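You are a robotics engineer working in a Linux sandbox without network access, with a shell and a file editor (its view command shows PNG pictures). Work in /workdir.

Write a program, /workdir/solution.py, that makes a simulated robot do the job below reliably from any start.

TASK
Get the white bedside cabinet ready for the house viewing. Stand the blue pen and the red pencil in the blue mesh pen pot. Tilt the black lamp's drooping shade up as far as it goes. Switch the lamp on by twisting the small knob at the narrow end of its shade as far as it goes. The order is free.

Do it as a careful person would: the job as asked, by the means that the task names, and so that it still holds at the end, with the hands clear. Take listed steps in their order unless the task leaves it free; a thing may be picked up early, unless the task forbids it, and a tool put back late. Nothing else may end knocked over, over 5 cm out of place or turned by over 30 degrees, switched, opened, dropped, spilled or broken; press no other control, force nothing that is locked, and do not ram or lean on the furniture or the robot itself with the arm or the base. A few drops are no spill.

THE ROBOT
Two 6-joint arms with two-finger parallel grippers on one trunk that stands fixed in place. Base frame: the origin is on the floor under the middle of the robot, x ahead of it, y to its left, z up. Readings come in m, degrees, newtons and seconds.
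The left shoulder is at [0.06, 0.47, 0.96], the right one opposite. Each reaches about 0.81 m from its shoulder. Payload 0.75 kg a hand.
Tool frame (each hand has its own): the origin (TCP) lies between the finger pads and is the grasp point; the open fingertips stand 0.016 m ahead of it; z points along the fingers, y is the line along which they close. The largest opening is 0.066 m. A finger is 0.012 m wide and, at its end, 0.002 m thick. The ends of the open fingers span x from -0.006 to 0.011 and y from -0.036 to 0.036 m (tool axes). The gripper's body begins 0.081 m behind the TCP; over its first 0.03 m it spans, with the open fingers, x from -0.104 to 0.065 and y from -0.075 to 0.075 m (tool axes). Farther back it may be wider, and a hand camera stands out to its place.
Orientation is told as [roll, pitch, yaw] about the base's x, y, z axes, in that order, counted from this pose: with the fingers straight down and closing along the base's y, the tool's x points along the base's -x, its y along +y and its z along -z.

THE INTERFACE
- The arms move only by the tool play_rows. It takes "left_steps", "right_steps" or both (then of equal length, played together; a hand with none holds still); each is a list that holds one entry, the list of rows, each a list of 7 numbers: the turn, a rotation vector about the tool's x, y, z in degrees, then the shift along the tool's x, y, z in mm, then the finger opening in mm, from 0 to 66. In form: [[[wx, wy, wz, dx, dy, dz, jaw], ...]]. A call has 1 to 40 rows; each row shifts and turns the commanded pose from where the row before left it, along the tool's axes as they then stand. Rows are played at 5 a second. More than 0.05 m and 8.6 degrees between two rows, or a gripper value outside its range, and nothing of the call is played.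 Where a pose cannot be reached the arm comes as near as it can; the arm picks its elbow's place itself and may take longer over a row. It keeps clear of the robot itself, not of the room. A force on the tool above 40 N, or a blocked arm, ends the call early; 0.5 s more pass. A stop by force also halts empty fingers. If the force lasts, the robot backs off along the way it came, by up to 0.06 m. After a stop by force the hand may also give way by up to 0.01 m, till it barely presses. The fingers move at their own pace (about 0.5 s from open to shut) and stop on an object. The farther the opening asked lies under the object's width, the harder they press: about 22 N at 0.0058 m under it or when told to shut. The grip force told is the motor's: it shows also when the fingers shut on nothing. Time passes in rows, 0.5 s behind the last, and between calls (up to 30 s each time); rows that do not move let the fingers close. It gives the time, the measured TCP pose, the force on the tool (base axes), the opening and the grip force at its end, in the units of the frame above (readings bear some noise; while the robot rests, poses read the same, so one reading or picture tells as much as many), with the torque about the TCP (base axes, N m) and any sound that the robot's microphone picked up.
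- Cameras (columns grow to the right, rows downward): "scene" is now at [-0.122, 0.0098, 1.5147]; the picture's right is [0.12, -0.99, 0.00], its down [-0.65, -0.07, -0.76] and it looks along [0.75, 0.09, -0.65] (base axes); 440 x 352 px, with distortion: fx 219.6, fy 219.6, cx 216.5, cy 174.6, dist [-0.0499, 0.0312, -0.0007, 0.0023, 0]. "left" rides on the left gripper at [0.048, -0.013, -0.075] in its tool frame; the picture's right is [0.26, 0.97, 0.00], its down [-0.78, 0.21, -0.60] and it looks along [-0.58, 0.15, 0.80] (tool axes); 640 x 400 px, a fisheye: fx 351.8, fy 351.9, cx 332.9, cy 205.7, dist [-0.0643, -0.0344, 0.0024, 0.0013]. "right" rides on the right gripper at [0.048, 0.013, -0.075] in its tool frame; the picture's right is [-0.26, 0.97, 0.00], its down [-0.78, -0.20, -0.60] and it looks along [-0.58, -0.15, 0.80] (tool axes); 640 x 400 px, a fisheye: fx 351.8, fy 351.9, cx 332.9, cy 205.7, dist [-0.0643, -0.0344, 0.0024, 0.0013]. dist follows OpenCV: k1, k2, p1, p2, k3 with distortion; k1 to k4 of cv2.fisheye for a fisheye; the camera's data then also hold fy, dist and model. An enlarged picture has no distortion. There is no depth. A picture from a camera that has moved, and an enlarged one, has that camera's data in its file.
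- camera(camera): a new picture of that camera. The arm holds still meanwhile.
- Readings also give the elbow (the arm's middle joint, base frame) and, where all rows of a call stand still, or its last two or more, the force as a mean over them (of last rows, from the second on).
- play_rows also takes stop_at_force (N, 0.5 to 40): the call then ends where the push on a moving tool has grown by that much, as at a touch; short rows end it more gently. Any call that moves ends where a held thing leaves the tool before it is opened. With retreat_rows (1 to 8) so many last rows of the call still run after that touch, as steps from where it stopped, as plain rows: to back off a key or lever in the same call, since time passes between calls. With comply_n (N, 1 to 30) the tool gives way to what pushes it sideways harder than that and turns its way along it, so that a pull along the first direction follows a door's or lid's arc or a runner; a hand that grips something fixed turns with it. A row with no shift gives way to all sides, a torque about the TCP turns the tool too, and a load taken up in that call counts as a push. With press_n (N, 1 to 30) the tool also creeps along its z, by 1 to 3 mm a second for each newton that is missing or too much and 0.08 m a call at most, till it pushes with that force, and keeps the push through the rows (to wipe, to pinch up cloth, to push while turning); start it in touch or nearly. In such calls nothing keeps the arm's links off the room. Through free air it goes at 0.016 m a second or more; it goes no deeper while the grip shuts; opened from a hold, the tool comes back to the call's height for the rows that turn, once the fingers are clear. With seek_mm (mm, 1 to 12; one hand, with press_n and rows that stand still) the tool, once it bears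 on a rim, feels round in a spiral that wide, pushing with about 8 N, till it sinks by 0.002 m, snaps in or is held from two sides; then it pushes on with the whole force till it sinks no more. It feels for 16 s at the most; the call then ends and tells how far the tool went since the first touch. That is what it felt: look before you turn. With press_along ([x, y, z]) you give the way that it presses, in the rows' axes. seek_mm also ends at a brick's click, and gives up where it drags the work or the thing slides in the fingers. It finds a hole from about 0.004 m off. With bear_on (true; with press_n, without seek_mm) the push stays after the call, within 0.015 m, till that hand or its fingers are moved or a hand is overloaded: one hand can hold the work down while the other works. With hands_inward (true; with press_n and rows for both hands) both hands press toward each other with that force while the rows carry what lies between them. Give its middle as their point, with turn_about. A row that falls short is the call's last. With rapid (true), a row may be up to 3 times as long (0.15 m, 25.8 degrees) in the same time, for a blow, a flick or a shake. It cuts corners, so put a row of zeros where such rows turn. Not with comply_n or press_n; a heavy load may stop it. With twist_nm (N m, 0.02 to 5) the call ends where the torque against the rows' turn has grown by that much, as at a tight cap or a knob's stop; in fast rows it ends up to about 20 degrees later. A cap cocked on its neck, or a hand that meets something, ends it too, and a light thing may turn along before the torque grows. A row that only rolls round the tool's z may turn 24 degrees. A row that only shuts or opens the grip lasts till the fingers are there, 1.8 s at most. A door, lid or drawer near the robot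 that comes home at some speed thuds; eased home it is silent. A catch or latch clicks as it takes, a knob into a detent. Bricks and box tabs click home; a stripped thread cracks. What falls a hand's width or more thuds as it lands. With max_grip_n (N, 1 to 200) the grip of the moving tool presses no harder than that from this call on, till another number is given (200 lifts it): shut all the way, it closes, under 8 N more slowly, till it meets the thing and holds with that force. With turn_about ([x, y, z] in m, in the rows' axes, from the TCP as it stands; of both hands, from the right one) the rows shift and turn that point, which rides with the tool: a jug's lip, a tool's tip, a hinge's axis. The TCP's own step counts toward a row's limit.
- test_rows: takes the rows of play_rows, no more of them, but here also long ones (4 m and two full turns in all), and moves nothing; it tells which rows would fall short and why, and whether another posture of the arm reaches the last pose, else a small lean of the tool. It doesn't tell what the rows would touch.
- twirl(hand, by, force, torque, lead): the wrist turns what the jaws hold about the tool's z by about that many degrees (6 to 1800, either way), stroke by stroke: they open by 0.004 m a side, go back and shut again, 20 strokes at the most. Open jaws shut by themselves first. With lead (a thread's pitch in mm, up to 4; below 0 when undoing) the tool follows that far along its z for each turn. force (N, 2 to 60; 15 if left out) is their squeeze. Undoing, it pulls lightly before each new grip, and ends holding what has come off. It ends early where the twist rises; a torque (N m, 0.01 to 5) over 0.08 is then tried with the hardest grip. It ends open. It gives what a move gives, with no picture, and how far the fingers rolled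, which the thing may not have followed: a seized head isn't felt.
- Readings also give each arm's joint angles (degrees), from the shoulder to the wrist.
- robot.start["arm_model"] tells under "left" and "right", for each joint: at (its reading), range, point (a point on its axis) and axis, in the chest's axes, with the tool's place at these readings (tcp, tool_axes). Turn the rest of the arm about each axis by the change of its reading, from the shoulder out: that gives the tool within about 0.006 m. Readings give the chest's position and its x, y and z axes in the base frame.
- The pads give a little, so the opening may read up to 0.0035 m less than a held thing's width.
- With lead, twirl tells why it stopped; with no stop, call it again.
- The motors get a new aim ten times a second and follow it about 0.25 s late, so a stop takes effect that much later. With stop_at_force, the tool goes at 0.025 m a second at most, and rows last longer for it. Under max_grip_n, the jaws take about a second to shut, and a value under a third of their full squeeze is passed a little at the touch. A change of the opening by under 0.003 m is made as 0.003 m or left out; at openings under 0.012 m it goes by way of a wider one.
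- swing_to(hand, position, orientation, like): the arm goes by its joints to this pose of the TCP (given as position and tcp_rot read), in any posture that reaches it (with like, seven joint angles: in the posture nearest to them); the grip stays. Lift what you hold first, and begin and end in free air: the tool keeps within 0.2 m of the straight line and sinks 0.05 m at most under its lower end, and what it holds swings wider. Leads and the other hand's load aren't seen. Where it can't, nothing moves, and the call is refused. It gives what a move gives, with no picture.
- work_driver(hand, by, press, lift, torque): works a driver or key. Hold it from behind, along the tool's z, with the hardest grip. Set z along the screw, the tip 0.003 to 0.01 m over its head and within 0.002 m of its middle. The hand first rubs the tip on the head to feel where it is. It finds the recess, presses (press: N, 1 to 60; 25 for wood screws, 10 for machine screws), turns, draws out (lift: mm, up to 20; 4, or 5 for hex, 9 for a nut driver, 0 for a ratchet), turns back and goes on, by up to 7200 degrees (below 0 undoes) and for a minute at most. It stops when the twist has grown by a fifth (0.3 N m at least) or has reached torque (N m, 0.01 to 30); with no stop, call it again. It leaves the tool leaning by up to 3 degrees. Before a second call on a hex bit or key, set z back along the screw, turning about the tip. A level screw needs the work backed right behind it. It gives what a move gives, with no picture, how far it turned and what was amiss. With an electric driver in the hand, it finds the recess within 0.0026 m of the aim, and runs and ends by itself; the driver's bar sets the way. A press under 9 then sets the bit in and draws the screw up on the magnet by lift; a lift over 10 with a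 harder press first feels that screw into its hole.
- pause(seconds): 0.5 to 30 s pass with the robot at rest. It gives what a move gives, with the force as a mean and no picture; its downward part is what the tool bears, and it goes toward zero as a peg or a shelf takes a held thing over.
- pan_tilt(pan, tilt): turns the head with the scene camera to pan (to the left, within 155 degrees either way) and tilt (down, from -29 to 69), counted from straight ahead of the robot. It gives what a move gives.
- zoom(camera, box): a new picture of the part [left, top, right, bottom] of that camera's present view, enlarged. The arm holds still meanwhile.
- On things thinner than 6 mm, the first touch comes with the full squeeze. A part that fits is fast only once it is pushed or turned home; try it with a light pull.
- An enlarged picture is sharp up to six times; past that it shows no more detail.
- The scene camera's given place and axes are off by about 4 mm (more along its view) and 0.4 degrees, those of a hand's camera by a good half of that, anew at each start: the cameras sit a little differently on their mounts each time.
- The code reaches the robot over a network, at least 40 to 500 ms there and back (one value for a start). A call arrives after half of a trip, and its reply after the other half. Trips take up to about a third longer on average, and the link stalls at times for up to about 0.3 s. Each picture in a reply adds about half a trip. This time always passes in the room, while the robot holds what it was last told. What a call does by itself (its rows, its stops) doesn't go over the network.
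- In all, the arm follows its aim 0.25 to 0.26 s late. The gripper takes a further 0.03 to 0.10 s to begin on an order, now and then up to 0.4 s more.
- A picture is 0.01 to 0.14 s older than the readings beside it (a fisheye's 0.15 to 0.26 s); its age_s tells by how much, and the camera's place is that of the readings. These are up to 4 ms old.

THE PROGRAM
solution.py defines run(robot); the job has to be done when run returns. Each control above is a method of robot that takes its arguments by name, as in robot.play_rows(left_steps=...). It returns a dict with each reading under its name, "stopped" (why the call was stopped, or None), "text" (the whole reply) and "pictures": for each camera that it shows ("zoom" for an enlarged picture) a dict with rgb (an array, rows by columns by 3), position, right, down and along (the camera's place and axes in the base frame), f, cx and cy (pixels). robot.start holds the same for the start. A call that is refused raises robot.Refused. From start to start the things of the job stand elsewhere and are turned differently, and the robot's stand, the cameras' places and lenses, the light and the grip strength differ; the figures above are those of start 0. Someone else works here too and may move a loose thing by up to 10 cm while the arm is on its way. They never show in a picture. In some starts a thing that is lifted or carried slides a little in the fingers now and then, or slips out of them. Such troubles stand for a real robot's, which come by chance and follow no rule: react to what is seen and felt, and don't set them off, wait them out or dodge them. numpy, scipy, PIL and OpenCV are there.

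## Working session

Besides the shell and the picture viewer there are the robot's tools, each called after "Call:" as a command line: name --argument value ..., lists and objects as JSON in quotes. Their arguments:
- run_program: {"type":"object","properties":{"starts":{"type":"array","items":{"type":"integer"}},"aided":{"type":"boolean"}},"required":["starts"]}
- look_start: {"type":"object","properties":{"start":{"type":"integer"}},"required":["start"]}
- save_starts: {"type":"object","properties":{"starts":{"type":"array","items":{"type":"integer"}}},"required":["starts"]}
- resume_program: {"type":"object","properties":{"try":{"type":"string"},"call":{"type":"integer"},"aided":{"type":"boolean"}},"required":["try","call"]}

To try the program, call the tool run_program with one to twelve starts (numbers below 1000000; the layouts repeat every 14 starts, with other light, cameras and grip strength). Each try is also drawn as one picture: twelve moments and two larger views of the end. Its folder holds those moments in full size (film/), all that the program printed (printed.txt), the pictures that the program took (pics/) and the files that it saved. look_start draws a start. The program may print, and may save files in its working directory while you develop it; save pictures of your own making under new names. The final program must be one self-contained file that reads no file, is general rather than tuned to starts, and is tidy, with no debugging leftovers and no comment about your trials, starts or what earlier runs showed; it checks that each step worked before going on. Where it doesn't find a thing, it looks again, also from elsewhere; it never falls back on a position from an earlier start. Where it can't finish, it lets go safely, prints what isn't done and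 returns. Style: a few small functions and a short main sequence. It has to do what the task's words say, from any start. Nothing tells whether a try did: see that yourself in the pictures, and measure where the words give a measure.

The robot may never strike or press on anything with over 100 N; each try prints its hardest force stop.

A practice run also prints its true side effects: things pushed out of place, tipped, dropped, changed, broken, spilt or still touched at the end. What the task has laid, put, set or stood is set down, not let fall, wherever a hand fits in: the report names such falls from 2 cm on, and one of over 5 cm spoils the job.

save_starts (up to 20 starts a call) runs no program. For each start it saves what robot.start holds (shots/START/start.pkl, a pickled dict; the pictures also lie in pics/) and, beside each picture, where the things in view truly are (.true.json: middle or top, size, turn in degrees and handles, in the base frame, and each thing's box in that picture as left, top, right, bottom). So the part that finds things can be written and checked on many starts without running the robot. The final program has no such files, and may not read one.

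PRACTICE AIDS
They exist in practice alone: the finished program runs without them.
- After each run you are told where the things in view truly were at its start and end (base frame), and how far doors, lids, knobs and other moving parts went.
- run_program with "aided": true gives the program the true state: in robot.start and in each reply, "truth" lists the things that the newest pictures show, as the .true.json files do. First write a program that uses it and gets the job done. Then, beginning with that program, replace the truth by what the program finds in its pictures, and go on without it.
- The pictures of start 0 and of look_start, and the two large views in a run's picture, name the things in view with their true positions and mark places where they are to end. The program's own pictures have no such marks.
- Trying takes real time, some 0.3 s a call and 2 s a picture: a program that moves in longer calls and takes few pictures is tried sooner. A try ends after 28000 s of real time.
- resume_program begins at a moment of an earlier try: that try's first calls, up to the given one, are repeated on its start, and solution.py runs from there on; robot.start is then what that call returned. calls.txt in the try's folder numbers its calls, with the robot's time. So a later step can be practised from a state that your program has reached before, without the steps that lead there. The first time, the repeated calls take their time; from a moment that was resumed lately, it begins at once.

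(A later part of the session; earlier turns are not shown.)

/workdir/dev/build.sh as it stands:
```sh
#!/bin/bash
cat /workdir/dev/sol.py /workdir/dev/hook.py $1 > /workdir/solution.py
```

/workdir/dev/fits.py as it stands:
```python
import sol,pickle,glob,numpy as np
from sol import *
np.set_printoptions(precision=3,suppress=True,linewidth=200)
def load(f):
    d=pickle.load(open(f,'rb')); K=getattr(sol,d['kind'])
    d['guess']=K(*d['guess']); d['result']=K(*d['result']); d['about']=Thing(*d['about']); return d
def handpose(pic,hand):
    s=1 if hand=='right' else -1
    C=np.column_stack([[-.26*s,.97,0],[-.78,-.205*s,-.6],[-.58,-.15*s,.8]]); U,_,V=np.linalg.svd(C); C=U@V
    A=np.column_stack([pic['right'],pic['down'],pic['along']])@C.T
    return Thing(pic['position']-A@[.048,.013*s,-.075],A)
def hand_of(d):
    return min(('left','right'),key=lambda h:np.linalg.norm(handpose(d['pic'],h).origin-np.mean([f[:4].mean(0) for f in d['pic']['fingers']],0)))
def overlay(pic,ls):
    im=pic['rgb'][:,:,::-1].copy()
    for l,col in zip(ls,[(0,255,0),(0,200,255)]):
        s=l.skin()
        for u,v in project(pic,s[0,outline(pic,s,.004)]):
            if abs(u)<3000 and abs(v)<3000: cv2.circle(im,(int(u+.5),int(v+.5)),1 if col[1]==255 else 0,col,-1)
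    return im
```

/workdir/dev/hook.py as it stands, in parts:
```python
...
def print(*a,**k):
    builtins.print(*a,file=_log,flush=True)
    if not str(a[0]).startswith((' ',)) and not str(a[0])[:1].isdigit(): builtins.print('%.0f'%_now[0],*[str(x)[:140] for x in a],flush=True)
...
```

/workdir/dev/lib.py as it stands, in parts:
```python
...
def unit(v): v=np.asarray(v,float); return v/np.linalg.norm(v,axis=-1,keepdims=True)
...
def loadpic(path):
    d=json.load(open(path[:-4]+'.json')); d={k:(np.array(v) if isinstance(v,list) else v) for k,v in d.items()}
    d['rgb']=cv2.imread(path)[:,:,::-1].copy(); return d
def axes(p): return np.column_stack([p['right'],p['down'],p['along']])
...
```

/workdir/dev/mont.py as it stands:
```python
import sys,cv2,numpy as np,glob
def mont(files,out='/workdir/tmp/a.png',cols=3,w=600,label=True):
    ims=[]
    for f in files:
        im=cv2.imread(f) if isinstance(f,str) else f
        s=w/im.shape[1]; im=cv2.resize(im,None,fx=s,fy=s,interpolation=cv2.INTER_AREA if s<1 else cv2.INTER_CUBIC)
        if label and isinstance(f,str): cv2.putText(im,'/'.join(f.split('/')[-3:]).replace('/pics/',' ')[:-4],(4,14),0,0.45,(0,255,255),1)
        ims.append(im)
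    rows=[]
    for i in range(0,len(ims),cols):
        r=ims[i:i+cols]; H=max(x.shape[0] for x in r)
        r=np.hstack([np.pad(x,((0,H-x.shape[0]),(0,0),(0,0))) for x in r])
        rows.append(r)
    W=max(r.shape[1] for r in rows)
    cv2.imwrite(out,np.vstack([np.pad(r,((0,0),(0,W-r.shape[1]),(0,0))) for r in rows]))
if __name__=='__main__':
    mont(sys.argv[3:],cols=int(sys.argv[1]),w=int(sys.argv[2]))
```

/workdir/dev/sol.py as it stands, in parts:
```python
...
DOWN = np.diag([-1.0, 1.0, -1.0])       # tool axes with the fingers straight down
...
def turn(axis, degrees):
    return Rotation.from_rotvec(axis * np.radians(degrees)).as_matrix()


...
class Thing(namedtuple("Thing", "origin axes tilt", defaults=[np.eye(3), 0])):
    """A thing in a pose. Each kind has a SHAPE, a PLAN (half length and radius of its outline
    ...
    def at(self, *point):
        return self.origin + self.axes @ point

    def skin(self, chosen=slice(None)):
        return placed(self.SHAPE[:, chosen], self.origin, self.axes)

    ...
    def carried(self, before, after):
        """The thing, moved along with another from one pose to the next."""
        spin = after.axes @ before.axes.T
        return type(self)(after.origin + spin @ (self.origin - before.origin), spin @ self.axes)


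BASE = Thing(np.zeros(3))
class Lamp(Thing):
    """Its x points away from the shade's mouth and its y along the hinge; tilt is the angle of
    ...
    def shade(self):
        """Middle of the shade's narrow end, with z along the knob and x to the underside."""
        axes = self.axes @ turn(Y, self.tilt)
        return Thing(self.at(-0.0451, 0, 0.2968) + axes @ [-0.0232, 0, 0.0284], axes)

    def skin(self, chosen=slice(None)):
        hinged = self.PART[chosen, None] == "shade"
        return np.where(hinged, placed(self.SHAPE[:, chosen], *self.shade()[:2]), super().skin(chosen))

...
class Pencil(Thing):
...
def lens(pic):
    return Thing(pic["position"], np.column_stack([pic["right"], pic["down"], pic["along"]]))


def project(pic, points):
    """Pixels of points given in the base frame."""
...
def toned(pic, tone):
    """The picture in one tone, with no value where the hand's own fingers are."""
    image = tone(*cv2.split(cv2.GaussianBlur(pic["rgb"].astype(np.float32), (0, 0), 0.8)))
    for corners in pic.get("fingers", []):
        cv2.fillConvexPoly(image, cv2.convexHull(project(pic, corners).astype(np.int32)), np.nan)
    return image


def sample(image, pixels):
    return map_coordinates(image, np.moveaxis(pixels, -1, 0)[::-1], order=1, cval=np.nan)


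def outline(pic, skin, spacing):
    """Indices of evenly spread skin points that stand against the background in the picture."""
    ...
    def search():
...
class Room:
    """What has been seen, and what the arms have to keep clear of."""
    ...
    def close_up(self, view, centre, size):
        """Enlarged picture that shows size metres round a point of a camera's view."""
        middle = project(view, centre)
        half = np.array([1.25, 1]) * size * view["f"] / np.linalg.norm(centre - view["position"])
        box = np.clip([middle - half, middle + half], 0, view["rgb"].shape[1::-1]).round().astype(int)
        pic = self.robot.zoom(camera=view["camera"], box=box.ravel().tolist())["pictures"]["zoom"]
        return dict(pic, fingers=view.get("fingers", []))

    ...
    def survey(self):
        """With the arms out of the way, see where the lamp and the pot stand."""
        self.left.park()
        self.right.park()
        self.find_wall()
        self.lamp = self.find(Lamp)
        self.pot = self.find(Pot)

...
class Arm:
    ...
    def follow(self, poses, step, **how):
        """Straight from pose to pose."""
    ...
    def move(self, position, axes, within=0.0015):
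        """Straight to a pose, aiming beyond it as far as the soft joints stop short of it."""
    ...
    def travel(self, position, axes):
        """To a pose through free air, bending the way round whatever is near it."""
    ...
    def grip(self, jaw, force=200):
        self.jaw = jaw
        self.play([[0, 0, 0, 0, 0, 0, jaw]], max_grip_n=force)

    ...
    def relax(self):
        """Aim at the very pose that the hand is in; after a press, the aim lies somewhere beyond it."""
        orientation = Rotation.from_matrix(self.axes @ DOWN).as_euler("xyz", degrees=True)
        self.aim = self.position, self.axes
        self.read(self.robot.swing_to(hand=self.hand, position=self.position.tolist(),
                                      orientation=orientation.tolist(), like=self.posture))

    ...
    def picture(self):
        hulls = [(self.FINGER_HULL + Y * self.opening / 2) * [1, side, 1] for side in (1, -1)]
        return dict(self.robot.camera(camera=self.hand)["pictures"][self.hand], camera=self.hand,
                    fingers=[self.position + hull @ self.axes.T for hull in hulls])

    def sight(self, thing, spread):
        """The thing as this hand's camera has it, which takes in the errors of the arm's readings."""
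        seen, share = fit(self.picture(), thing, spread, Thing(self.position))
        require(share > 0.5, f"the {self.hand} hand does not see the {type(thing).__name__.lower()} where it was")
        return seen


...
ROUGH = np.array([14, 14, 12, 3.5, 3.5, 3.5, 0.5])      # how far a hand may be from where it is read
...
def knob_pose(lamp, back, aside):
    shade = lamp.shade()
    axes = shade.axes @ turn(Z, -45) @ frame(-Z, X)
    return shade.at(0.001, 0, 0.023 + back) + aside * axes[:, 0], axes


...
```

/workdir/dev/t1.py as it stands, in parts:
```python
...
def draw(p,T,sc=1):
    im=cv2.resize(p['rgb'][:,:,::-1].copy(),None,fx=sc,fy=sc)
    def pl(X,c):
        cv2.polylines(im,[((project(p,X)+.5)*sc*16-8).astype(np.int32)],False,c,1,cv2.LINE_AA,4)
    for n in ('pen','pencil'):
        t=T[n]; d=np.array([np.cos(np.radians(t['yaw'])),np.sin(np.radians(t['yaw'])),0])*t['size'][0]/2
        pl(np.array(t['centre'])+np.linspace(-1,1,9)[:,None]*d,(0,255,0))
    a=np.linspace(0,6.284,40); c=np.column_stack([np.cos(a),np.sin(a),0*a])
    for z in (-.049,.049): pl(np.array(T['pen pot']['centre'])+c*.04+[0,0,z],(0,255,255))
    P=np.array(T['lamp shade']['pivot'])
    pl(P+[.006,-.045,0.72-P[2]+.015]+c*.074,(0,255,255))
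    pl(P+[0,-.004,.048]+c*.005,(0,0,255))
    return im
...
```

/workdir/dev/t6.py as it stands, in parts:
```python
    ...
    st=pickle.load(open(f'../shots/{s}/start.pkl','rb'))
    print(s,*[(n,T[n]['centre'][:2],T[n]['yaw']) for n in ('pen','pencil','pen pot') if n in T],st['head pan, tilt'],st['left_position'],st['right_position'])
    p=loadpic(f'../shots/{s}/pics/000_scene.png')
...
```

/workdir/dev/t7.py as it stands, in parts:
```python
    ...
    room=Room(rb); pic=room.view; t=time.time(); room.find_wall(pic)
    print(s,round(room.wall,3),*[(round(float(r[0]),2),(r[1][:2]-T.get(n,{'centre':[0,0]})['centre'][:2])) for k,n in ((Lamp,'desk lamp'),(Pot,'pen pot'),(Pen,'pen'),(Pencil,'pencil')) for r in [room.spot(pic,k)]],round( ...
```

```bash
cd /workdir/runs; cat > ../dev/lg.py <<'EOF'
#!/usr/bin/env python3
# lg.py RUN t0 t1 : compact log between robot times
import sys,re
run,t0,t1=sys.argv[1],float(sys.argv[2]),float(sys.argv[3]); pat=sys.argv[4] if len(sys.argv)>4 else None
t=0; out=[]
for l in open(f'/workdir/runs/{run}/log.txt'):
    m=re.match(r'\s*(\d+\.\d) [lr] ',l)
    if m: t=float(m.group(1))
    if not t0<=t<=t1: continue
    l=re.sub(r'\s+',' ',l.strip()).replace(' None','').replace('[ ','[').replace(' ]',']').replace(', ',' ')
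    l=re.sub(r':\d+','',l); l=re.sub(r'(lag \[[^]]*\]) \[[^]]*\]',r'\1',l); l=l.replace('; the commanded pose is now the measured one','')
    if pat and not re.search(pat,l): continue
    if l.startswith('T ') and out: out[-1]+=' |'+l[1:].replace('lamp shade','sh').replace('lamp switch','sw').replace('desk lamp','L')
    else: out.append(l[:170])
print('\n'.join(out))
EOF
chmod +x ../dev/lg.py; ../dev/lg.py 017_start0 395 440 | cut -c1-250; echo; ../dev/lg.py 017_start3 335 358 | cut -c1-250
```

```text
395.5 r move<twist_knob [0.4572 -0.0912 1.0307] lag [1.3 0.4 9.6] F [-11.3 -4.9 1.7] o 0.0235 q [24 30 97 110 76 -85]
397.3 r grip<twist_knob [0.4573 -0.091 1.0309] lag [1.2 0.2 9.4] F [-6.6 -4.4 -0.1] o 0.0101 q [24 30 97 110 76 -85] | sw [0.469 -0.089 1.036] 0.1
400.1 r twist_knob<switch_on [0.4579 -0.0913 1.0305] lag [0.6 0.5 9.8] F [-7.7 -3.9 0.3] o 0.0101 q [24 30 97 110 76 -145] click | sh [0.469 0.003 1.048] 34.8 | sw [0.466 -0.089 1.036] 59.2 | L [0.467 -0.092 0.872] -92.0 1
401.4 r relax<twist_knob [0.4583 -0.0915 1.0305] lag [-0.4 0.2 0.] F [-0.3 -0.1 5.6] o 0.0101 q [24 30 97 110 76 -145] | sh [0.47 0.002 1.048] 34.8 | sw [0.466 -0.09 1.036] 59.4 | L [0.467 -0.092 0.872] -92.0 0
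402.9 r grip<twist_knob [0.4584 -0.0915 1.0285] lag [-0.5 0.2 2.] F [1.7 1.0 5.5] o 0.0241 q [24 30 97 110 76 -145] | sh [0.472 0.004 1.046] 34.2 | sw [0.469 -0.089 1.036] 59.4 | L [0.468 -0.092 0.871] -92.0 0
405.7 r move<twist_knob [0.4567 -0.0918 1.0234] lag [0.4 -0.3 6.8] F [2.3 2.0 1.6] o 0.0241 q [24 31 97 109 76 -85]
406.9 r move<twist_knob [0.4567 -0.0919 1.0239] lag [0.7 -0.4 13.1] F [2.7 0.9 -0.6] o 0.0241 q [24 31 98 109 76 -85]
408.2 r move<twist_knob [0.4583 -0.0921 1.0258] lag [-0.5 -0.4 17.4] F [-0.5 -0.7 -1.5] o 0.0241 q [24 31 98 110 76 -86]
409.5 r move<twist_knob [0.4579 -0.092 1.0262] lag [-1.3 -0.5 21.4] F [-3.6 -1.0 -4.6] o 0.0241 q [24 31 97 110 76 -85]
410.7 r move<twist_knob [0.4577 -0.092 1.0254] lag [-1.9 -0.5 26.2] F [5.7 1.4 -8.3] o 0.0241 q [24 31 97 109 76 -85]
411.9 r move<twist_knob [0.4576 -0.0917 1.028] lag [-2.5 -0.9 28.2] F [4.4 2.1 -8.3] o 0.0241 q [24 30 97 109 76 -85]
414.0 r grip<twist_knob [0.4565 -0.0914 1.0305] lag [-1.4 -1.2 25.7] F [2.7 1.5 -4.0] o 0.0096 q [24 30 97 109 76 -85] | sh [0.472 0.004 1.046] 34.3 | sw [0.469 -0.089 1.036] 60.7
416.8 r twist_knob<switch_on [0.4571 -0.0912 1.0288] lag [-2. -1.4 27.4] F [3.9 2.7 -2.6] o 0.0074 q [24 30 97 109 76 -145] | sh [0.469 0.004 1.046] 32.9 | sw [0.464 -0.089 1.038] 90.0 | L [0.466 -0.093 0.872] -93.0 1
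418.1 r relax<twist_knob [0.458 -0.0918 1.029] lag [-0.9 0.6 -0.2] F [-0.1 -0.9 7.0] o 0.0073 q [24 30 97 109 76 -145] | sh [0.469 0.003 1.046] 32.9 | sw [0.465 -0.089 1.038] 90.0 | L [0.467 -0.093 0.872] -93.0 1
419.5 r grip<twist_knob [0.4578 -0.0919 1.027] lag [-0.7 0.7 1.8] F [1.5 -0.2 4.6] o 0.0243 q [24 30 97 109 76 -145] | sh [0.473 0.004 1.045] 32.6 | sw [0.468 -0.088 1.037] 90.0 | L [0.468 -0.092 0.871] -93.0 0
422.5 r move<twist_knob [0.4562 -0.092 1.0248] lag [0.9 -0.1 5.4] F [2.4 0.1 3.2] o 0.0243 q [24 30 98 109 76 -86]
423.8 r move<twist_knob [0.456 -0.092 1.0249] lag [1.9 -0.1 10.7] F [-12.4 -3.6 0.6] o 0.0243 q [24 30 98 109 76 -85]
425.0 r move<twist_knob [0.4578 -0.0922 1.0275] lag [1.2 0. 13.3] F [-9.3 -2.7 1.9] o 0.0243 q [24 30 97 110 76 -85]
426.4 r move<twist_knob [0.4578 -0.0921 1.0287] lag [0.5 0. 14.8] F [-8.8 -3.0 -0.3] o 0.0243 q [24 30 97 110 76 -85]
427.6 r move<twist_knob [0.4576 -0.092 1.0287] lag [-0. -0. 16.3] F [-7.3 -4.2 -2.0] o 0.0243 q [24 30 97 110 77 -85]
428.9 r move<twist_knob [0.4577 -0.0919 1.029] lag [-0.7 -0.2 17.5] F [1.2 0.0 -4.1] o 0.0243 q [24 30 97 109 76 -85]
431.1 r grip<twist_knob [0.4567 -0.0909 1.0302] lag [0.3 -1.2 16.3] F [3.9 0.5 0.2] o 0.0073 q [24 30 97 110 77 -86] | sh [0.474 0.005 1.045] 33.0 | sw [0.47 -0.087 1.037] 90.0 | L [0.469 -0.092 0.872] -92.0 0
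433.7 r twist_knob<switch_on [0.4565 -0.0911 1.0276] lag [0.5 -1. 18.9] F [-4.5 -1.7 -0.7] o 0.0 q [24 30 97 109 76 -119] stopped in row 6 (right hand): the held thing le | sh [0.473 0.005 1.042] 29.7 | sw [0.469 -0.087 1.039] 88.9 | L [0.468 -0.092 
FAILED: stopped in row 6 (right hand): the held thing left the tool
switching the lamp on: stopped in row 6 (right hand): the held thing left the tool
434.9 l grip<let_go [0.2578 0.4201 1.1341] lag [-0.5 -0.1 4.1] F [1.3 0.0 -0.6] o 0.0296 q [14 -28 102 0 105 14]
436.0 r grip<let_go [0.4566 -0.091 1.0277] lag [-0.1 -0.1 -0.1] F [-3.2 -2.1 -1.2] o 0.0 q [24 30 97 109 76 -119]
437.2 r relax<let_go [0.4563 -0.0907 1.0261] lag [0.3 -0.3 1.6] F [-0.2 0.0 5.1] o 0.0 q [24 30 97 109 76 -119] | sh [0.473 0.006 1.042] 29.7
438.9 r grip<let_go [0.4561 -0.0905 1.0245] lag [0.5 -0.5 3.2] F [-1.2 -0.7 5.0] o 0.0657 q [24 30 97 108 76 -119]

337.2 r move<switch_on [0.4517 -0.138 0.983] lag [1.3 2.4 24.] F [-2.1 -2.5 -8.5] o 0.0658 q [19 32 106 108 81 -91]
338.4 r move<switch_on [0.4542 -0.1348 1.0065] lag [0.1 1.5 24.4] F [-1.5 -2.2 -8.4] o 0.0658 q [19 30 104 109 81 -91]
FIT 53 Lamp share 0.89 at [0.4781 -0.1015 0.7284] moved mm [0.5 2.3 2.3] rot [0.4 -0.1 0.3] tilt 35.3 cap moved [-0.3 0.1 2.4]
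341.6 r move<switch_on [0.479 -0.1249 1.0314] lag [2.7 0.7 7.2] F [-14.4 -5.7 2.5] o 0.0658 q [19 31 96 107 80 -84]
342.4 r move<switch_on [0.4831 -0.1241 1.0317] lag [1.3 0.7 14.1] F [-9.3 -5.2 -1.9] o 0.0658 q [19 31 95 107 78 -83]
343.2 r move<switch_on [0.484 -0.1242 1.0329] lag [-1. 0.7 19.8] F [-4.3 -1.1 -2.5] o 0.0658 q [19 31 95 107 78 -83]
344.1 r move<switch_on [0.4835 -0.1241 1.0336] lag [-2.9 0.7 24.9] F [-4.6 -1.4 -6.2] o 0.0658 q [19 31 95 107 79 -83]
344.9 r move<switch_on [0.4825 -0.124 1.0357] lag [-3.7 0.5 27.8] F [-0.9 -0.4 -8.4] o 0.0658 q [19 31 95 107 79 -83]
345.7 r move<switch_on [0.4821 -0.1237 1.0391] lag [-4.1 0.1 25.5] F [7.4 1.4 -7.5] o 0.0658 q [19 31 95 108 79 -83]
FIT 54 Lamp share 0.87 at [0.4796 -0.0987 0.726] moved mm [1.5 2.8 -2.4] rot [0.6 -0.9 -0.6] tilt 35.3 cap moved [-3.2 -0.8 -2.3]
348.7 r grip<switch_on [0.4819 -0.1238 1.0403] lag [-3.9 0.2 24.3] F [10.1 5.0 -5.6] o 0.0238 q [19 30 95 108 79 -84]
349.9 r move<twist_knob [0.4791 -0.1112 1.0346] lag [-0.8 1.2 3.4] F [1.3 -1.2 3.8] o 0.0238 q [21 31 95 109 78 -85]
350.7 r move<twist_knob [0.4788 -0.1095 1.0334] lag [-1.3 0.7 7.9] F [6.6 1.5 1.6] o 0.0238 q [21 31 95 110 77 -85]
351.5 r move<twist_knob [0.4787 -0.1093 1.0331] lag [-1.7 0. 12.8] F [0.1 -0.6 -0.6] o 0.0238 q [21 31 96 110 77 -85]
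352.3 r move<twist_knob [0.4785 -0.1093 1.034] lag [-1.8 -0.7 16.8] F [2.8 0.7 -1.7] o 0.0238 q [21 31 96 110 78 -86]
353.1 r move<twist_knob [0.4785 -0.1093 1.0342] lag [-2. -1.4 20.6] F [5.1 2.4 -2.8] o 0.0238 q [21 31 96 110 78 -85]
353.9 r move<twist_knob [0.4772 -0.1095 1.0331] lag [-0.9 -1.9 25.4] F [0.1 1.5 -7.6] o 0.0238 q [21 31 96 109 78 -85]
356.1 r grip<twist_knob [0.4753 -0.1093 1.0336] lag [1. -2.1 24.9] F [0.3 -0.6 0.5] o 0.0 q [21 31 95 109 78 -85] stopped in row 1 (right hand): the held thing left the t | sh [0.469 0.005 1.045] 32.3 | sw [0.473 -0.088 1.038] 0.6 | L [0.472 -0.092 0
FAILED: stopped in row 1 (right hand): the held thing left the tool
switching the lamp on: stopped in row 1 (right hand): the held thing left the tool
357.0 l grip<let_go [0.2595 0.4202 1.1343] lag [-1.7 0.3 4.4] F [0.3 1.5 -0.9] o 0.0304 q [14 -28 102 0 105 14] | sw [0.472 -0.088 1.038] 0.6
357.9 r grip<let_go [0.4751 -0.1092 1.0334] lag [0.2 -0.1 0.2] F [-3.7 -0.5 -0.5] o 0.0 q [21 31 95 109 78 -85]
```

```bash
cd /workdir/runs; awk '$0 ~ /t=? ?3[5-7][0-9]\./ || NR<3' 017_start0/calls.txt | head -20 | cut -c1-110; ../dev/lg.py 017_start0 355 375 | cut -c1-140;  awk '$0 ~ / 3[1-3][0-9]\./' 017_start3/calls.txt | head -22 | cut -c1-80; ../dev/lg.py 017_start3 315 336 | cut -c1-140
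```

```text
1 4.3 s play_rows
2 5.5 s play_rows
363.4 r grip<switch_on [0.2598 -0.419 1.1268] lag [0.2 -1. 3.2] F [0.1 0.3 -0.9] o 0.066 q [14 -27 103 0 105 14]
370.8 r travel<switch_on [0.4294 -0.1468 0.967] lag [1.7 1.3 1.5] F [1.9 -0.6 4.6] o 0.066 q [19 33 111 110 86 -100]
372.0 r move<travel [0.4302 -0.1462 0.9652] lag [0.9 0.7 3.3] F [2.6 -0.8 2.9] o 0.066 q [19 33 111 110 86 -100]
FIT 46 Lamp share 0.88 at [0.4545 -0.0864 0.7257] moved mm [-22.2 -2. 11.] rot [-1.5 -0.8 2.8] tilt 35.6 cap moved [-27.4 6.8 11.]
203 310.3 s play_rows
204 317.0 s play_rows
205 317.9 s play_rows
206 318.7 s play_rows
207 318.8 s zoom
208 318.9 s zoom
209 319.1 s zoom
210 321.1 s zoom
211 321.3 s zoom
212 322.1 s zoom
213 322.2 s zoom
214 322.4 s zoom
215 324.5 s zoom
216 324.7 s zoom
217 326.2 s play_rows
218 332.8 s play_rows
219 333.6 s play_rows
220 333.7 s camera
221 337.2 s play_rows
222 338.4 s play_rows
223 338.5 s camera
317.0 r travel<park [0.2614 -0.4195 1.1217] lag [-1.4 -0.5 8.3] F [-0.1 0.5 -9.2] o 0.0658 q [14 -26 104 0 104 14]
317.9 r move<travel [0.2615 -0.4198 1.122] lag [-1.5 -0.2 8.] F [1.4 1.0 -8.2] o 0.0658 q [14 -26 104 0 104 14]
318.7 r move<travel [0.2602 -0.4204 1.1295] lag [-1.7 0.2 8.5] F [1.2 -2.2 -9.1] o 0.0658 q [14 -27 102 0 105 14]
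FIT 48 Lamp share 0.96 at [0.4834 -0.0892 0.7123] moved mm [-0.1 0. 0.2] rot [-0. -0. 0.1] tilt 34.1 cap moved [-0.2 0. 0.1]
FIT 49 Pot share 0.92 at [0.3146 0.2734 0.72] moved mm [-1.4 -0.6 -0.] rot [-0.4 -0.1 0.] z [-0.002 0.006 1.]
FIT 50 Lamp share 0.96 at [0.4835 -0.0893 0.7121] moved mm [0.1 -0.1 -0.2] rot [0. -0. -0.4] tilt 33.8 cap moved [0.1 -0.1 -0.1]
FIT 51 Pot share 0.93 at [0.3146 0.2734 0.72] moved mm [-1.4 -0.6 -0.] rot [-0.3 -0.1 0.] z [-0.002 0.006 1.]
326.2 r grip<switch_on [0.2602 -0.4201 1.1316] lag [-1.7 -0.1 6.4] F [2.3 0.4 -3.6] o 0.0658 q [14 -27 102 0 105 14]
332.8 r travel<switch_on [0.4366 -0.1559 0.9679] lag [0.5 1.8 2.2] F [3.1 0.6 4.3] o 0.0658 q [17 32 110 107 85 -98]
333.6 r move<travel [0.4371 -0.1555 0.9669] lag [-0. 1.4 3.2] F [0.9 -0.9 4.5] o 0.0658 q [17 32 110 107 84 -98]
FIT 52 Lamp share 0.82 at [0.4776 -0.1038 0.7262] moved mm [-5.8 -14.5 14.1] rot [-1. 0.1 -0.5] tilt 35.3 cap moved [-5. -9.6 13.]
```

```bash
cd /workdir/runs; grep -n " 3[56][0-9]\.[0-9] s" 017_start0/calls.txt | tail -4; cd ../dev; cat >> hook.py <<'EOF'
def resumed_room(robot):
    st=dict(robot.pause(seconds=.5)); st['pictures']={c:robot.camera(camera=c)['pictures'][c] for c in ('scene','left','right')}
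    robot.start=st; room=Room(robot); room.survey(); return room
def snap(name,pic):
    cv2.imwrite(name+'.png',pic['rgb'][:,:,::-1]); pickle.dump(pic,open(name+'.pkl','wb'))
EOF
cat > e6.py <<'EOF'
def run(robot):
    room=resumed_room(robot); arm=room.right; k=[0]
    def both(tag,seen):
        k[0]+=1
        snap('s%02d_%s_h'%(k[0],tag),room.close_up(room.head,room.lamp.shade().at(0,0,.015),.03))
        p=arm.picture(); p['hand']=(arm.position,arm.axes); p['seen']=tuple(seen); snap('s%02d_%s_r'%(k[0],tag),p)
    arm.grip(66)
    arm.travel(*knob_pose(room.lamp, 0.06, 0.07))
    seen = arm.sight(room.lamp, ROUGH)
    arm.move(*knob_pose(seen, 0.03, 0.04), within=0.004)
    seen = arm.sight(seen, ROUGH / 3)
    arm.move(*knob_pose(seen, 0.015, 0))
    seen = arm.sight(seen, ROUGH / 4)
    both('back',seen)
    for i in range(2):
        arm.move(*knob_pose(seen, 0, 0)); both('open',seen); s2=arm.sight(seen,ROUGH/4)
        print('   KNOB in tool',(Thing(s2.shade().at(0,0,.013)).carried(Thing(arm.position,arm.axes),BASE).origin*1000).round(1))
        arm.grip(20); both('half',seen)
        with suppress(Failed): arm.grip(0,12)
        both('shut',seen)
        with suppress(Failed): arm.follow([(arm.aim[0], arm.aim[1] @ turn(Z, -60))], 0.01)
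        both('rolled',seen)
        arm.relax(); arm.grip(66)
EOF
./build.sh e6.py
```

```text
176:176 357.8 s zoom
177:177 360.5 s zoom
178:178 361.4 s zoom
179:179 363.4 s play_rows
```

Call:
resume_program --try "017_start3" --call 206 --aided true

```text
start 3: the program ran to its end; ended at 378 s after 64 calls; force stops 0; side effects: none; picture: runs/018_start3/film.png
truly, at the start (base frame, m): pen middle [0.314, 0.139, 0.725], turned 37.0 degrees; pen pot middle [0.398, 0.305, 0.769], turned -179.0 degrees; pencil middle [0.535, 0.112, 0.724], turned -65.0 degrees; lamp shade middle [0.447, -0.001, 0.986], turned to -28.0 degrees (shut -30.0, open 35.0); lamp switch middle [0.454, -0.053, 1.063], turned to -0.0 degrees (shut 0.0, open 90.0); desk lamp middle [0.46, -0.095, 0.871], turned -82.0 degrees
truly, at the end (base frame, m): pen middle [0.3, 0.262, 0.782], turned 106.0 degrees; pen pot middle [0.306, 0.269, 0.769], turned 173.0 degrees; pencil middle [0.315, 0.256, 0.795], turned 104.0 degrees; lamp shade middle [0.469, 0.003, 1.046], turned to 34.2 degrees (shut -30.0, open 35.0); lamp switch middle [0.471, -0.089, 1.036], turned to 90.0 degrees (shut 0.0, open 90.0); desk lamp middle [0.471, -0.092, 0.871], turned -88.0 degrees
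truly, parts that move: lamp shade turns from -30 (shut) to 35 (open) degrees: -28 at the start, -28.3 to 35 on the way, 34.2 at the end; lamp switch turns from 0 (shut) to 90 (open) degrees: -0 at the start, -0 to 90 on the way, 90 at the end; cabinet left door turns from 0 (shut) to 105 (open) degrees: 0 at the start, 0 to 0 on the way, 0 at the end; tide pools book cover turns from 0 (shut) to 180 (open) degrees: -0 at the start, -0 to -0 on the way, -0 at the end; cabinet right door turns from 0 (shut) to 105 (open) degrees: 0 at the start, 0 to 0 on the way, 0 at the end
```

```bash
cd /workdir/runs/018_start3; ../../dev/lg.py 018_start3 330 400 'KNOB|FIT|grip|sh |T ' | cut -c1-220; cat > ../../dev/t13.py <<'EOF'
from fits import *
from mont import mont
import sys
ims=[]
for f in sorted(glob.glob(sys.argv[1]+'/s0[1-5]_*_r.pkl')):
    p=pickle.load(open(f,'rb')); H=Thing(*p['hand']); L=Lamp(*p['seen'])
    im=cv2.resize(p['rgb'][:,:,::-1],None,fx=3,fy=3,interpolation=cv2.INTER_CUBIC)
    def dot(P,c,r=2):
        for u,v in project(p,np.atleast_2d(P)): cv2.circle(im,(int(u*3+1),int(v*3+1)),r,c,-1)
    s=L.skin(); dot(s[0,outline(p,s,.002)],(0,255,0),1)
    dot([H.at(x,0,.016) for x in (-.006,0,.006)],(0,0,255)); dot([H.at(0,0,z) for z in (0,.005,.01)],(255,255,0))
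    ims.append(im[130:680,680:1400]); ims.append(cv2.imread(f.replace('_r.pkl','_h.png')))
mont(ims,cols=4,w=400)
EOF
cd ../../dev; python3 t13.py ../runs/018_start3
```

```text
T desk lamp [0.471 -0.092 0.871] -88.0 0
FIT 03 Lamp share 0.82 at [0.4795 -0.1005 0.7248] moved mm [-3.3 -11.3 11.5] rot [-0.4 -0.1 -0.8] tilt 34.8 cap moved [-3.7 -9.5 11.1]
FIT 04 Lamp share 0.91 at [0.4777 -0.0993 0.7265] moved mm [-1.8 1.2 1.7] rot [0.3 0.2 0.4] tilt 34.7 cap moved [-0.5 -0.5 1.8]
FIT 05 Lamp share 0.88 at [0.4805 -0.0956 0.7252] moved mm [2.8 3.7 -1.3] rot [0.7 -1. -0.6] tilt 34.8 cap moved [-2.8 -0.2 -1.2]
FIT 06 Lamp share 0.87 at [0.4789 -0.0963 0.725] moved mm [-1.6 -0.7 -0.2] rot [-0.1 0.3 0.1] tilt 34.7 cap moved [0. -0.2 -0.2]
KNOB in tool [-0.5 -0.8 8.9]
354.1 r grip [0.4771 -0.1092 1.0381] lag [-2.3 -0. -8.] F [-2.7 -0.2 3.8] o 0.0198 q [21 31 95 110 78 -85]
356.0 r grip [0.4775 -0.1094 1.0377] lag [-2.7 0.2 -7.6] F [-1.4 -1.0 1.7] o 0.0104 q [21 31 95 110 78 -85] | sh [0.468 0.003 1.047] 34.6 | sh [0.467 0.003 1.047] 34.6 | sw [0.47 -0.089 1.036] 59.4 | L [0.471 -0.092 0.87
361.6 r grip [0.4783 -0.1099 1.0373] lag [-0.5 0.1 0.1] F [1.9 1.2 0.3] o 0.0658 q [21 31 96 110 78 -145] | sh [0.469 0.003 1.047] 34.6 | sw [0.471 -0.089 1.036] 59.6 | L [0.471 -0.092 0.871] -89.0 0
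FIT 07 Lamp share 0.88 at [0.4797 -0.0982 0.7255] moved mm [-0.8 -2.6 0.3] rot [-0.4 0.1 -0.] tilt 34.7 cap moved [0.1 -0.4 0.3]
KNOB in tool [-2.1 2.6 9.6]
371.2 r grip [0.4789 -0.1094 1.0379] lag [-0.7 -2.2 24.2] F [-4.3 -0.8 -5.3] o 0.0198 q [21 31 95 109 78 -85]
373.1 r grip [0.4792 -0.1093 1.0392] lag [-1. -2.3 22.9] F [1.8 1.4 0.3] o 0.0106 q [21 31 95 110 78 -85] | sh [0.469 0.003 1.046] 34.3 | sw [0.471 -0.089 1.036] 59.7 | sh [0.469 0.004 1.046] 34.3 | sw [0.471 -0.089 1.03
378.1 r grip [0.4784 -0.1092 1.0366] lag [0.1 -0.3 4.] F [-1.5 -1.4 4.0] o 0.0659 q [21 31 95 109 78 -145]
```

View /workdir/tmp/a.png

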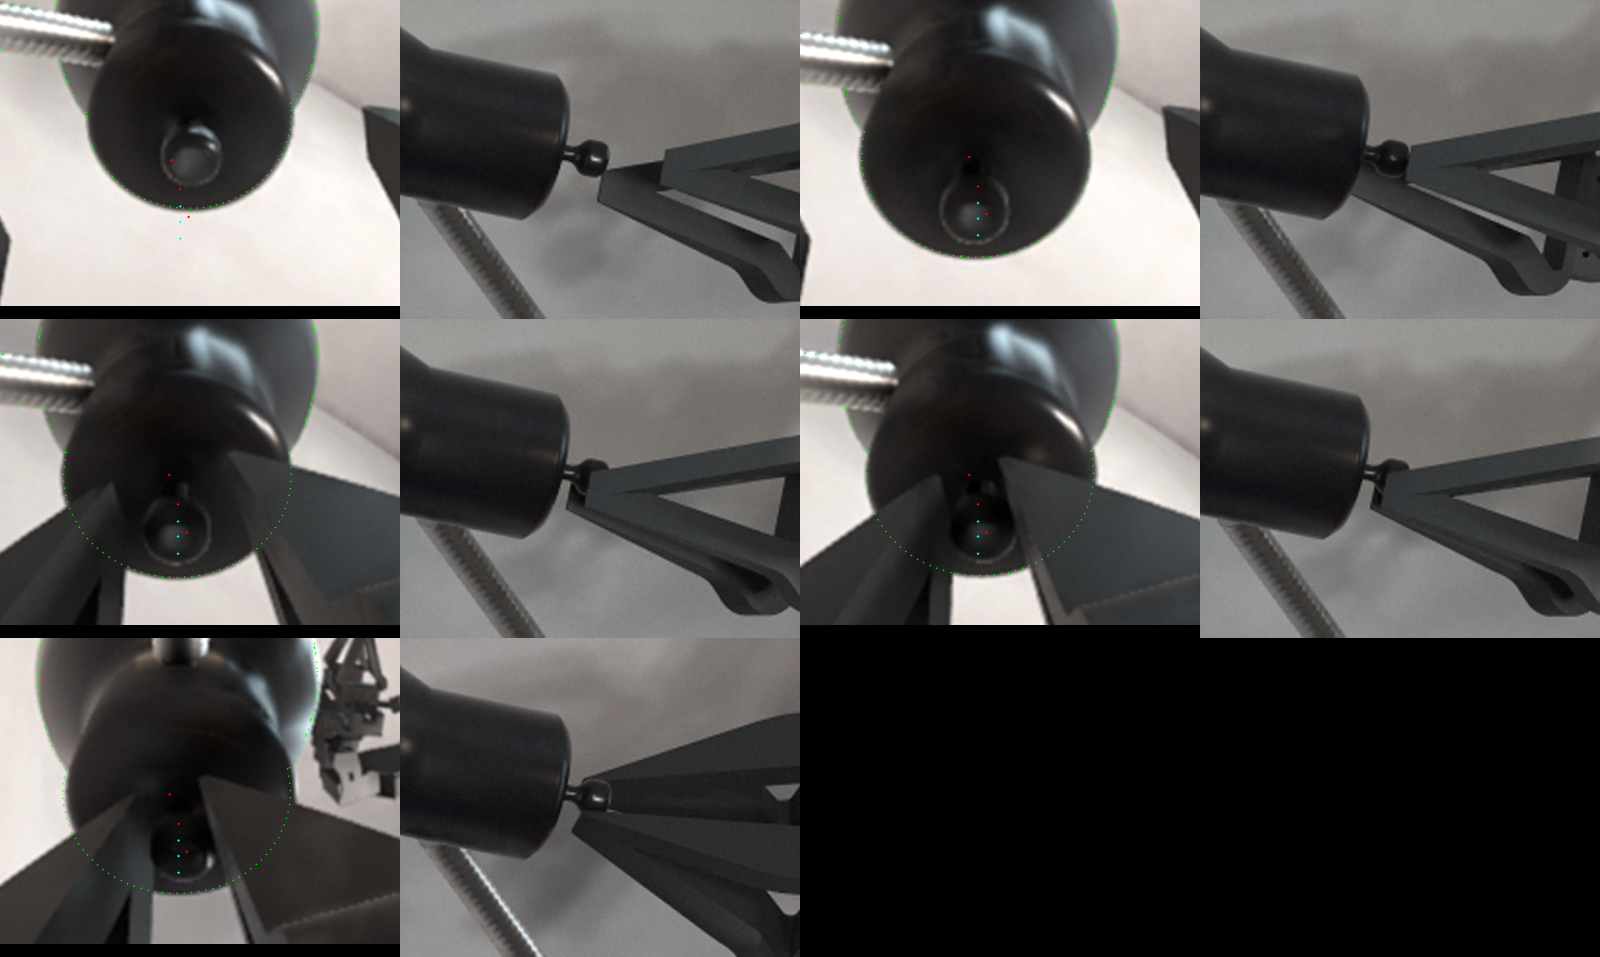

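```bash
cd /workdir/dev; cat > t14.py <<'EOF'
from fits import *
from lib import loadpic
from mont import mont
ims=[]
for n in range(14):
    p=loadpic(f'../shots/{n}/pics/000_right.png'); st=pickle.load(open(f'../shots/{n}/start.pkl','rb'))
    H=Thing(np.array(st['right_position']),Rotation.from_euler('xyz',st['right_tcp_rot'],degrees=True).as_matrix()@DOWN)
    row=[]
    for sd in (-1,1):
        P=np.array([H.at(x,sd*(.033+y),.016) for x in (-.006,.006) for y in (0,.002)]); px=project(p,P); c=px.mean(0).round().astype(int)
        im=cv2.resize(p['rgb'][c[1]-32:c[1]+32,c[0]-22:c[0]+22,::-1],None,fx=4,fy=4,interpolation=cv2.INTER_CUBIC)
        for u,v in px: cv2.circle(im,(int((u-c[0]+22)*4+2),int((v-c[1]+32)*4+2)),2,(0,0,255),-1)
        cv2.putText(im,str(n),(3,14),0,.5,(0,255,255)); row.append(im)
    ims.append(np.hstack(row))
    if n<3: print(lens(p).carried(H,BASE).origin,p['f'],p['cx'],p['cy'])
mont(ims,cols=5,w=300)
EOF
python3 t14.py
```

```text
[ 0.0482  0.0127 -0.0753] 351.8 332.9 205.7
[ 0.0476  0.012  -0.075 ] 351.8 332.9 205.7
[ 0.048   0.0134 -0.0753] 351.8 332.9 205.7
```

View /workdir/tmp/a.png

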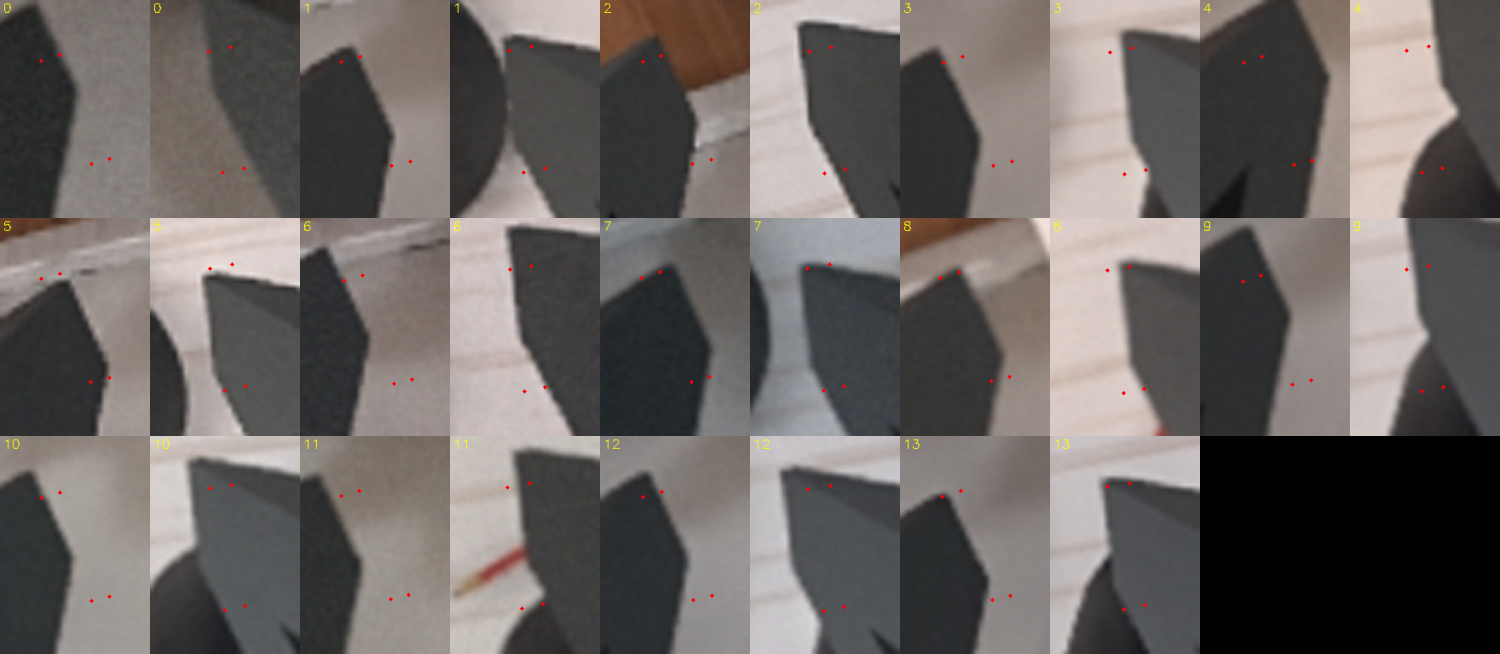

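```bash
cd /workdir/dev; cat > t15.py <<'EOF'
from fits import *
from lib import loadpic
from scipy.optimize import least_squares
data=[]
for n in range(14):
  st=pickle.load(open(f'../shots/{n}/start.pkl','rb'))
  for h in ('left','right'):
    p=loadpic(f'../shots/{n}/pics/000_{h}.png')
    H=Thing(np.array(st[h+'_position']),Rotation.from_euler('xyz',st[h+'_tcp_rot'],degrees=True).as_matrix()@DOWN)
    data.append((p,H,toned(p,brightness),n,h))
def poly(g):
    xh,xl,zt,sh,so,sl,si=g; t=1.5; L=22
    P=np.array([(xh+sh*L,33+t+so*L,zt-L),(xh,33+t,zt),(xh,33,zt),(xl,33,zt),(xl-sl*L,33+si*L,zt-L)])
    return [P*[1,s,1]/1000 for s in (1,-1)]
W=np.array([(1-u)*np.eye(5)[i]+u*np.eye(5)[i+1] for i in (0,2,3) for u in np.linspace(.15,.85,7)])
SEG=np.repeat([0,2,3],7)
def pix(d,g,t):
    p,H=d[:2]; M=[];N=[]
    for P in poly(g):
        v=project(p,H.origin+(P+t/1000)@H.axes.T); m=project(p,H.origin+(W@P+t/1000)@H.axes.T)
        e=unit(np.diff(v,axis=0))[SEG]; nn=np.column_stack([e[:,1],-e[:,0]]); nn*=np.sign(((m-v.mean(0))*nn).sum(1))[:,None]
        M.append(m);N.append(nn)
    return np.vstack(M),np.vstack(N)
g=np.array([8,-3,16,.2,.3,.2,0]); T=np.zeros((len(data),3))
for i,d in enumerate(data):
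    best=-9
    for t in np.mgrid[-6:6.1:1,-4:4.1:1,-6:6.1:2].reshape(3,-1).T:
        m,nn=pix(d,g,t); s=np.clip(np.nan_to_num(sample(d[2],m+3*nn)-sample(d[2],m-3*nn)),-.3,.5).mean()-.001*(t**2).sum()
        if s>best: best,T[i]=s,t
for reach in (7,6,4,3,2):
    obs=[]
    for d,t in zip(data,T):
        m,nn=pix(d,g,t); o=np.linspace(-reach,reach,57)[:,None,None]
        s=np.nan_to_num(sample(d[2],m+(o+1)*nn)-sample(d[2],m+(o-1)*nn)); obs.append((m+o[s.argmax(0),0]*nn,s.max(0)>.15))
    def res(v):
        g,T=v[:7],v[7:].reshape(-1,3); r=[]
        for d,t,(q,ok) in zip(data,T,obs):
            m,nn=pix(d,g,t); r+=[((q-m)*nn).sum(1)*ok,t/5]
        return np.concatenate(r+[T.mean(0)*5])
    v=least_squares(res,np.r_[g,T.ravel()],loss='soft_l1',f_scale=.7,max_nfev=6).x; g,T=v[:7],v[7:].reshape(-1,3)
    print(g,np.abs(res(v)).mean())
print(T.std(0)); 
for d,t in zip(data,T): print(d[3],d[4][0],t.round(1),end='; ')
pickle.dump(T,open('../tmp/T.pkl','wb'))
EOF
time python3 t15.py
```

```text
[ 7.4277 -2.4895 15.9941  0.1791  0.5438  0.3174  0.0792] 0.555379866688198
[ 7.5112 -2.4369 16.09    0.1791  0.521   0.335   0.0876] 0.41865982225919873
[ 8.1829 -1.7216 16.6378  0.1761  0.5355  0.3407  0.0906] 0.34535051233722625
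[ 8.2053 -1.7011 16.798   0.1773  0.5316  0.3441  0.0926] 0.2969713793175869
[ 8.1964 -1.6915 16.8071  0.1731  0.5465  0.3476  0.0944] 0.2752957246598382
[2.1106 1.5409 2.6914]
0 l [-2.5  2.3  6.1]; 0 r [ 3.5  0.1 -1. ]; 1 l [2.  4.3 2.5]; 1 r [-1.2 -0.5 -0.6]; 2 l [-2.4  1.4  2.2]; 2 r [-0.6 -0.2  1.2]; 3 l [1.1 0.1 1.7]; 3 r [ 1.   0.1 -4.8]; 4 l [ 0.9 -2.2 -1.9]; 4 r [2.  3.7 2.8]; 5 l [1.9 0.5 0.5]; 5 r [-3.8 -0.3  0.8]; 6 l [-0.6 -1.   1.9]; 6 r [ 2.9 -0.5 -4. ]; 7 l [ 2.1 -1.3 -2.2]; 7 r [-3.4 -0.1  2.4]; 8 l [ 0.6 -2.2  2.2]; 8 r [-1.5  0.9 -1.9]; 9 l [-2.9  0.7  2.2]; 9 r [ 2.6  0.7 -0.3]; 10 l [ 0.4 -0.6 -1.3]; 10 r [ 0.6 -1.8 -0.9]; 11 l [-0.8  0.4  1.4]; 11 r [ 3.  -0.3 -6.2]; 12 l [-3.5 -0.7  1.9]; 12 r [-1.2 -1.8  1.7]; 13 l [ 1.3  2.  -4.1]; 13 r [-1.3 -0.7 -2.1]; 
real	0m24.083s
user	0m25.719s
sys	0m0.232s
```

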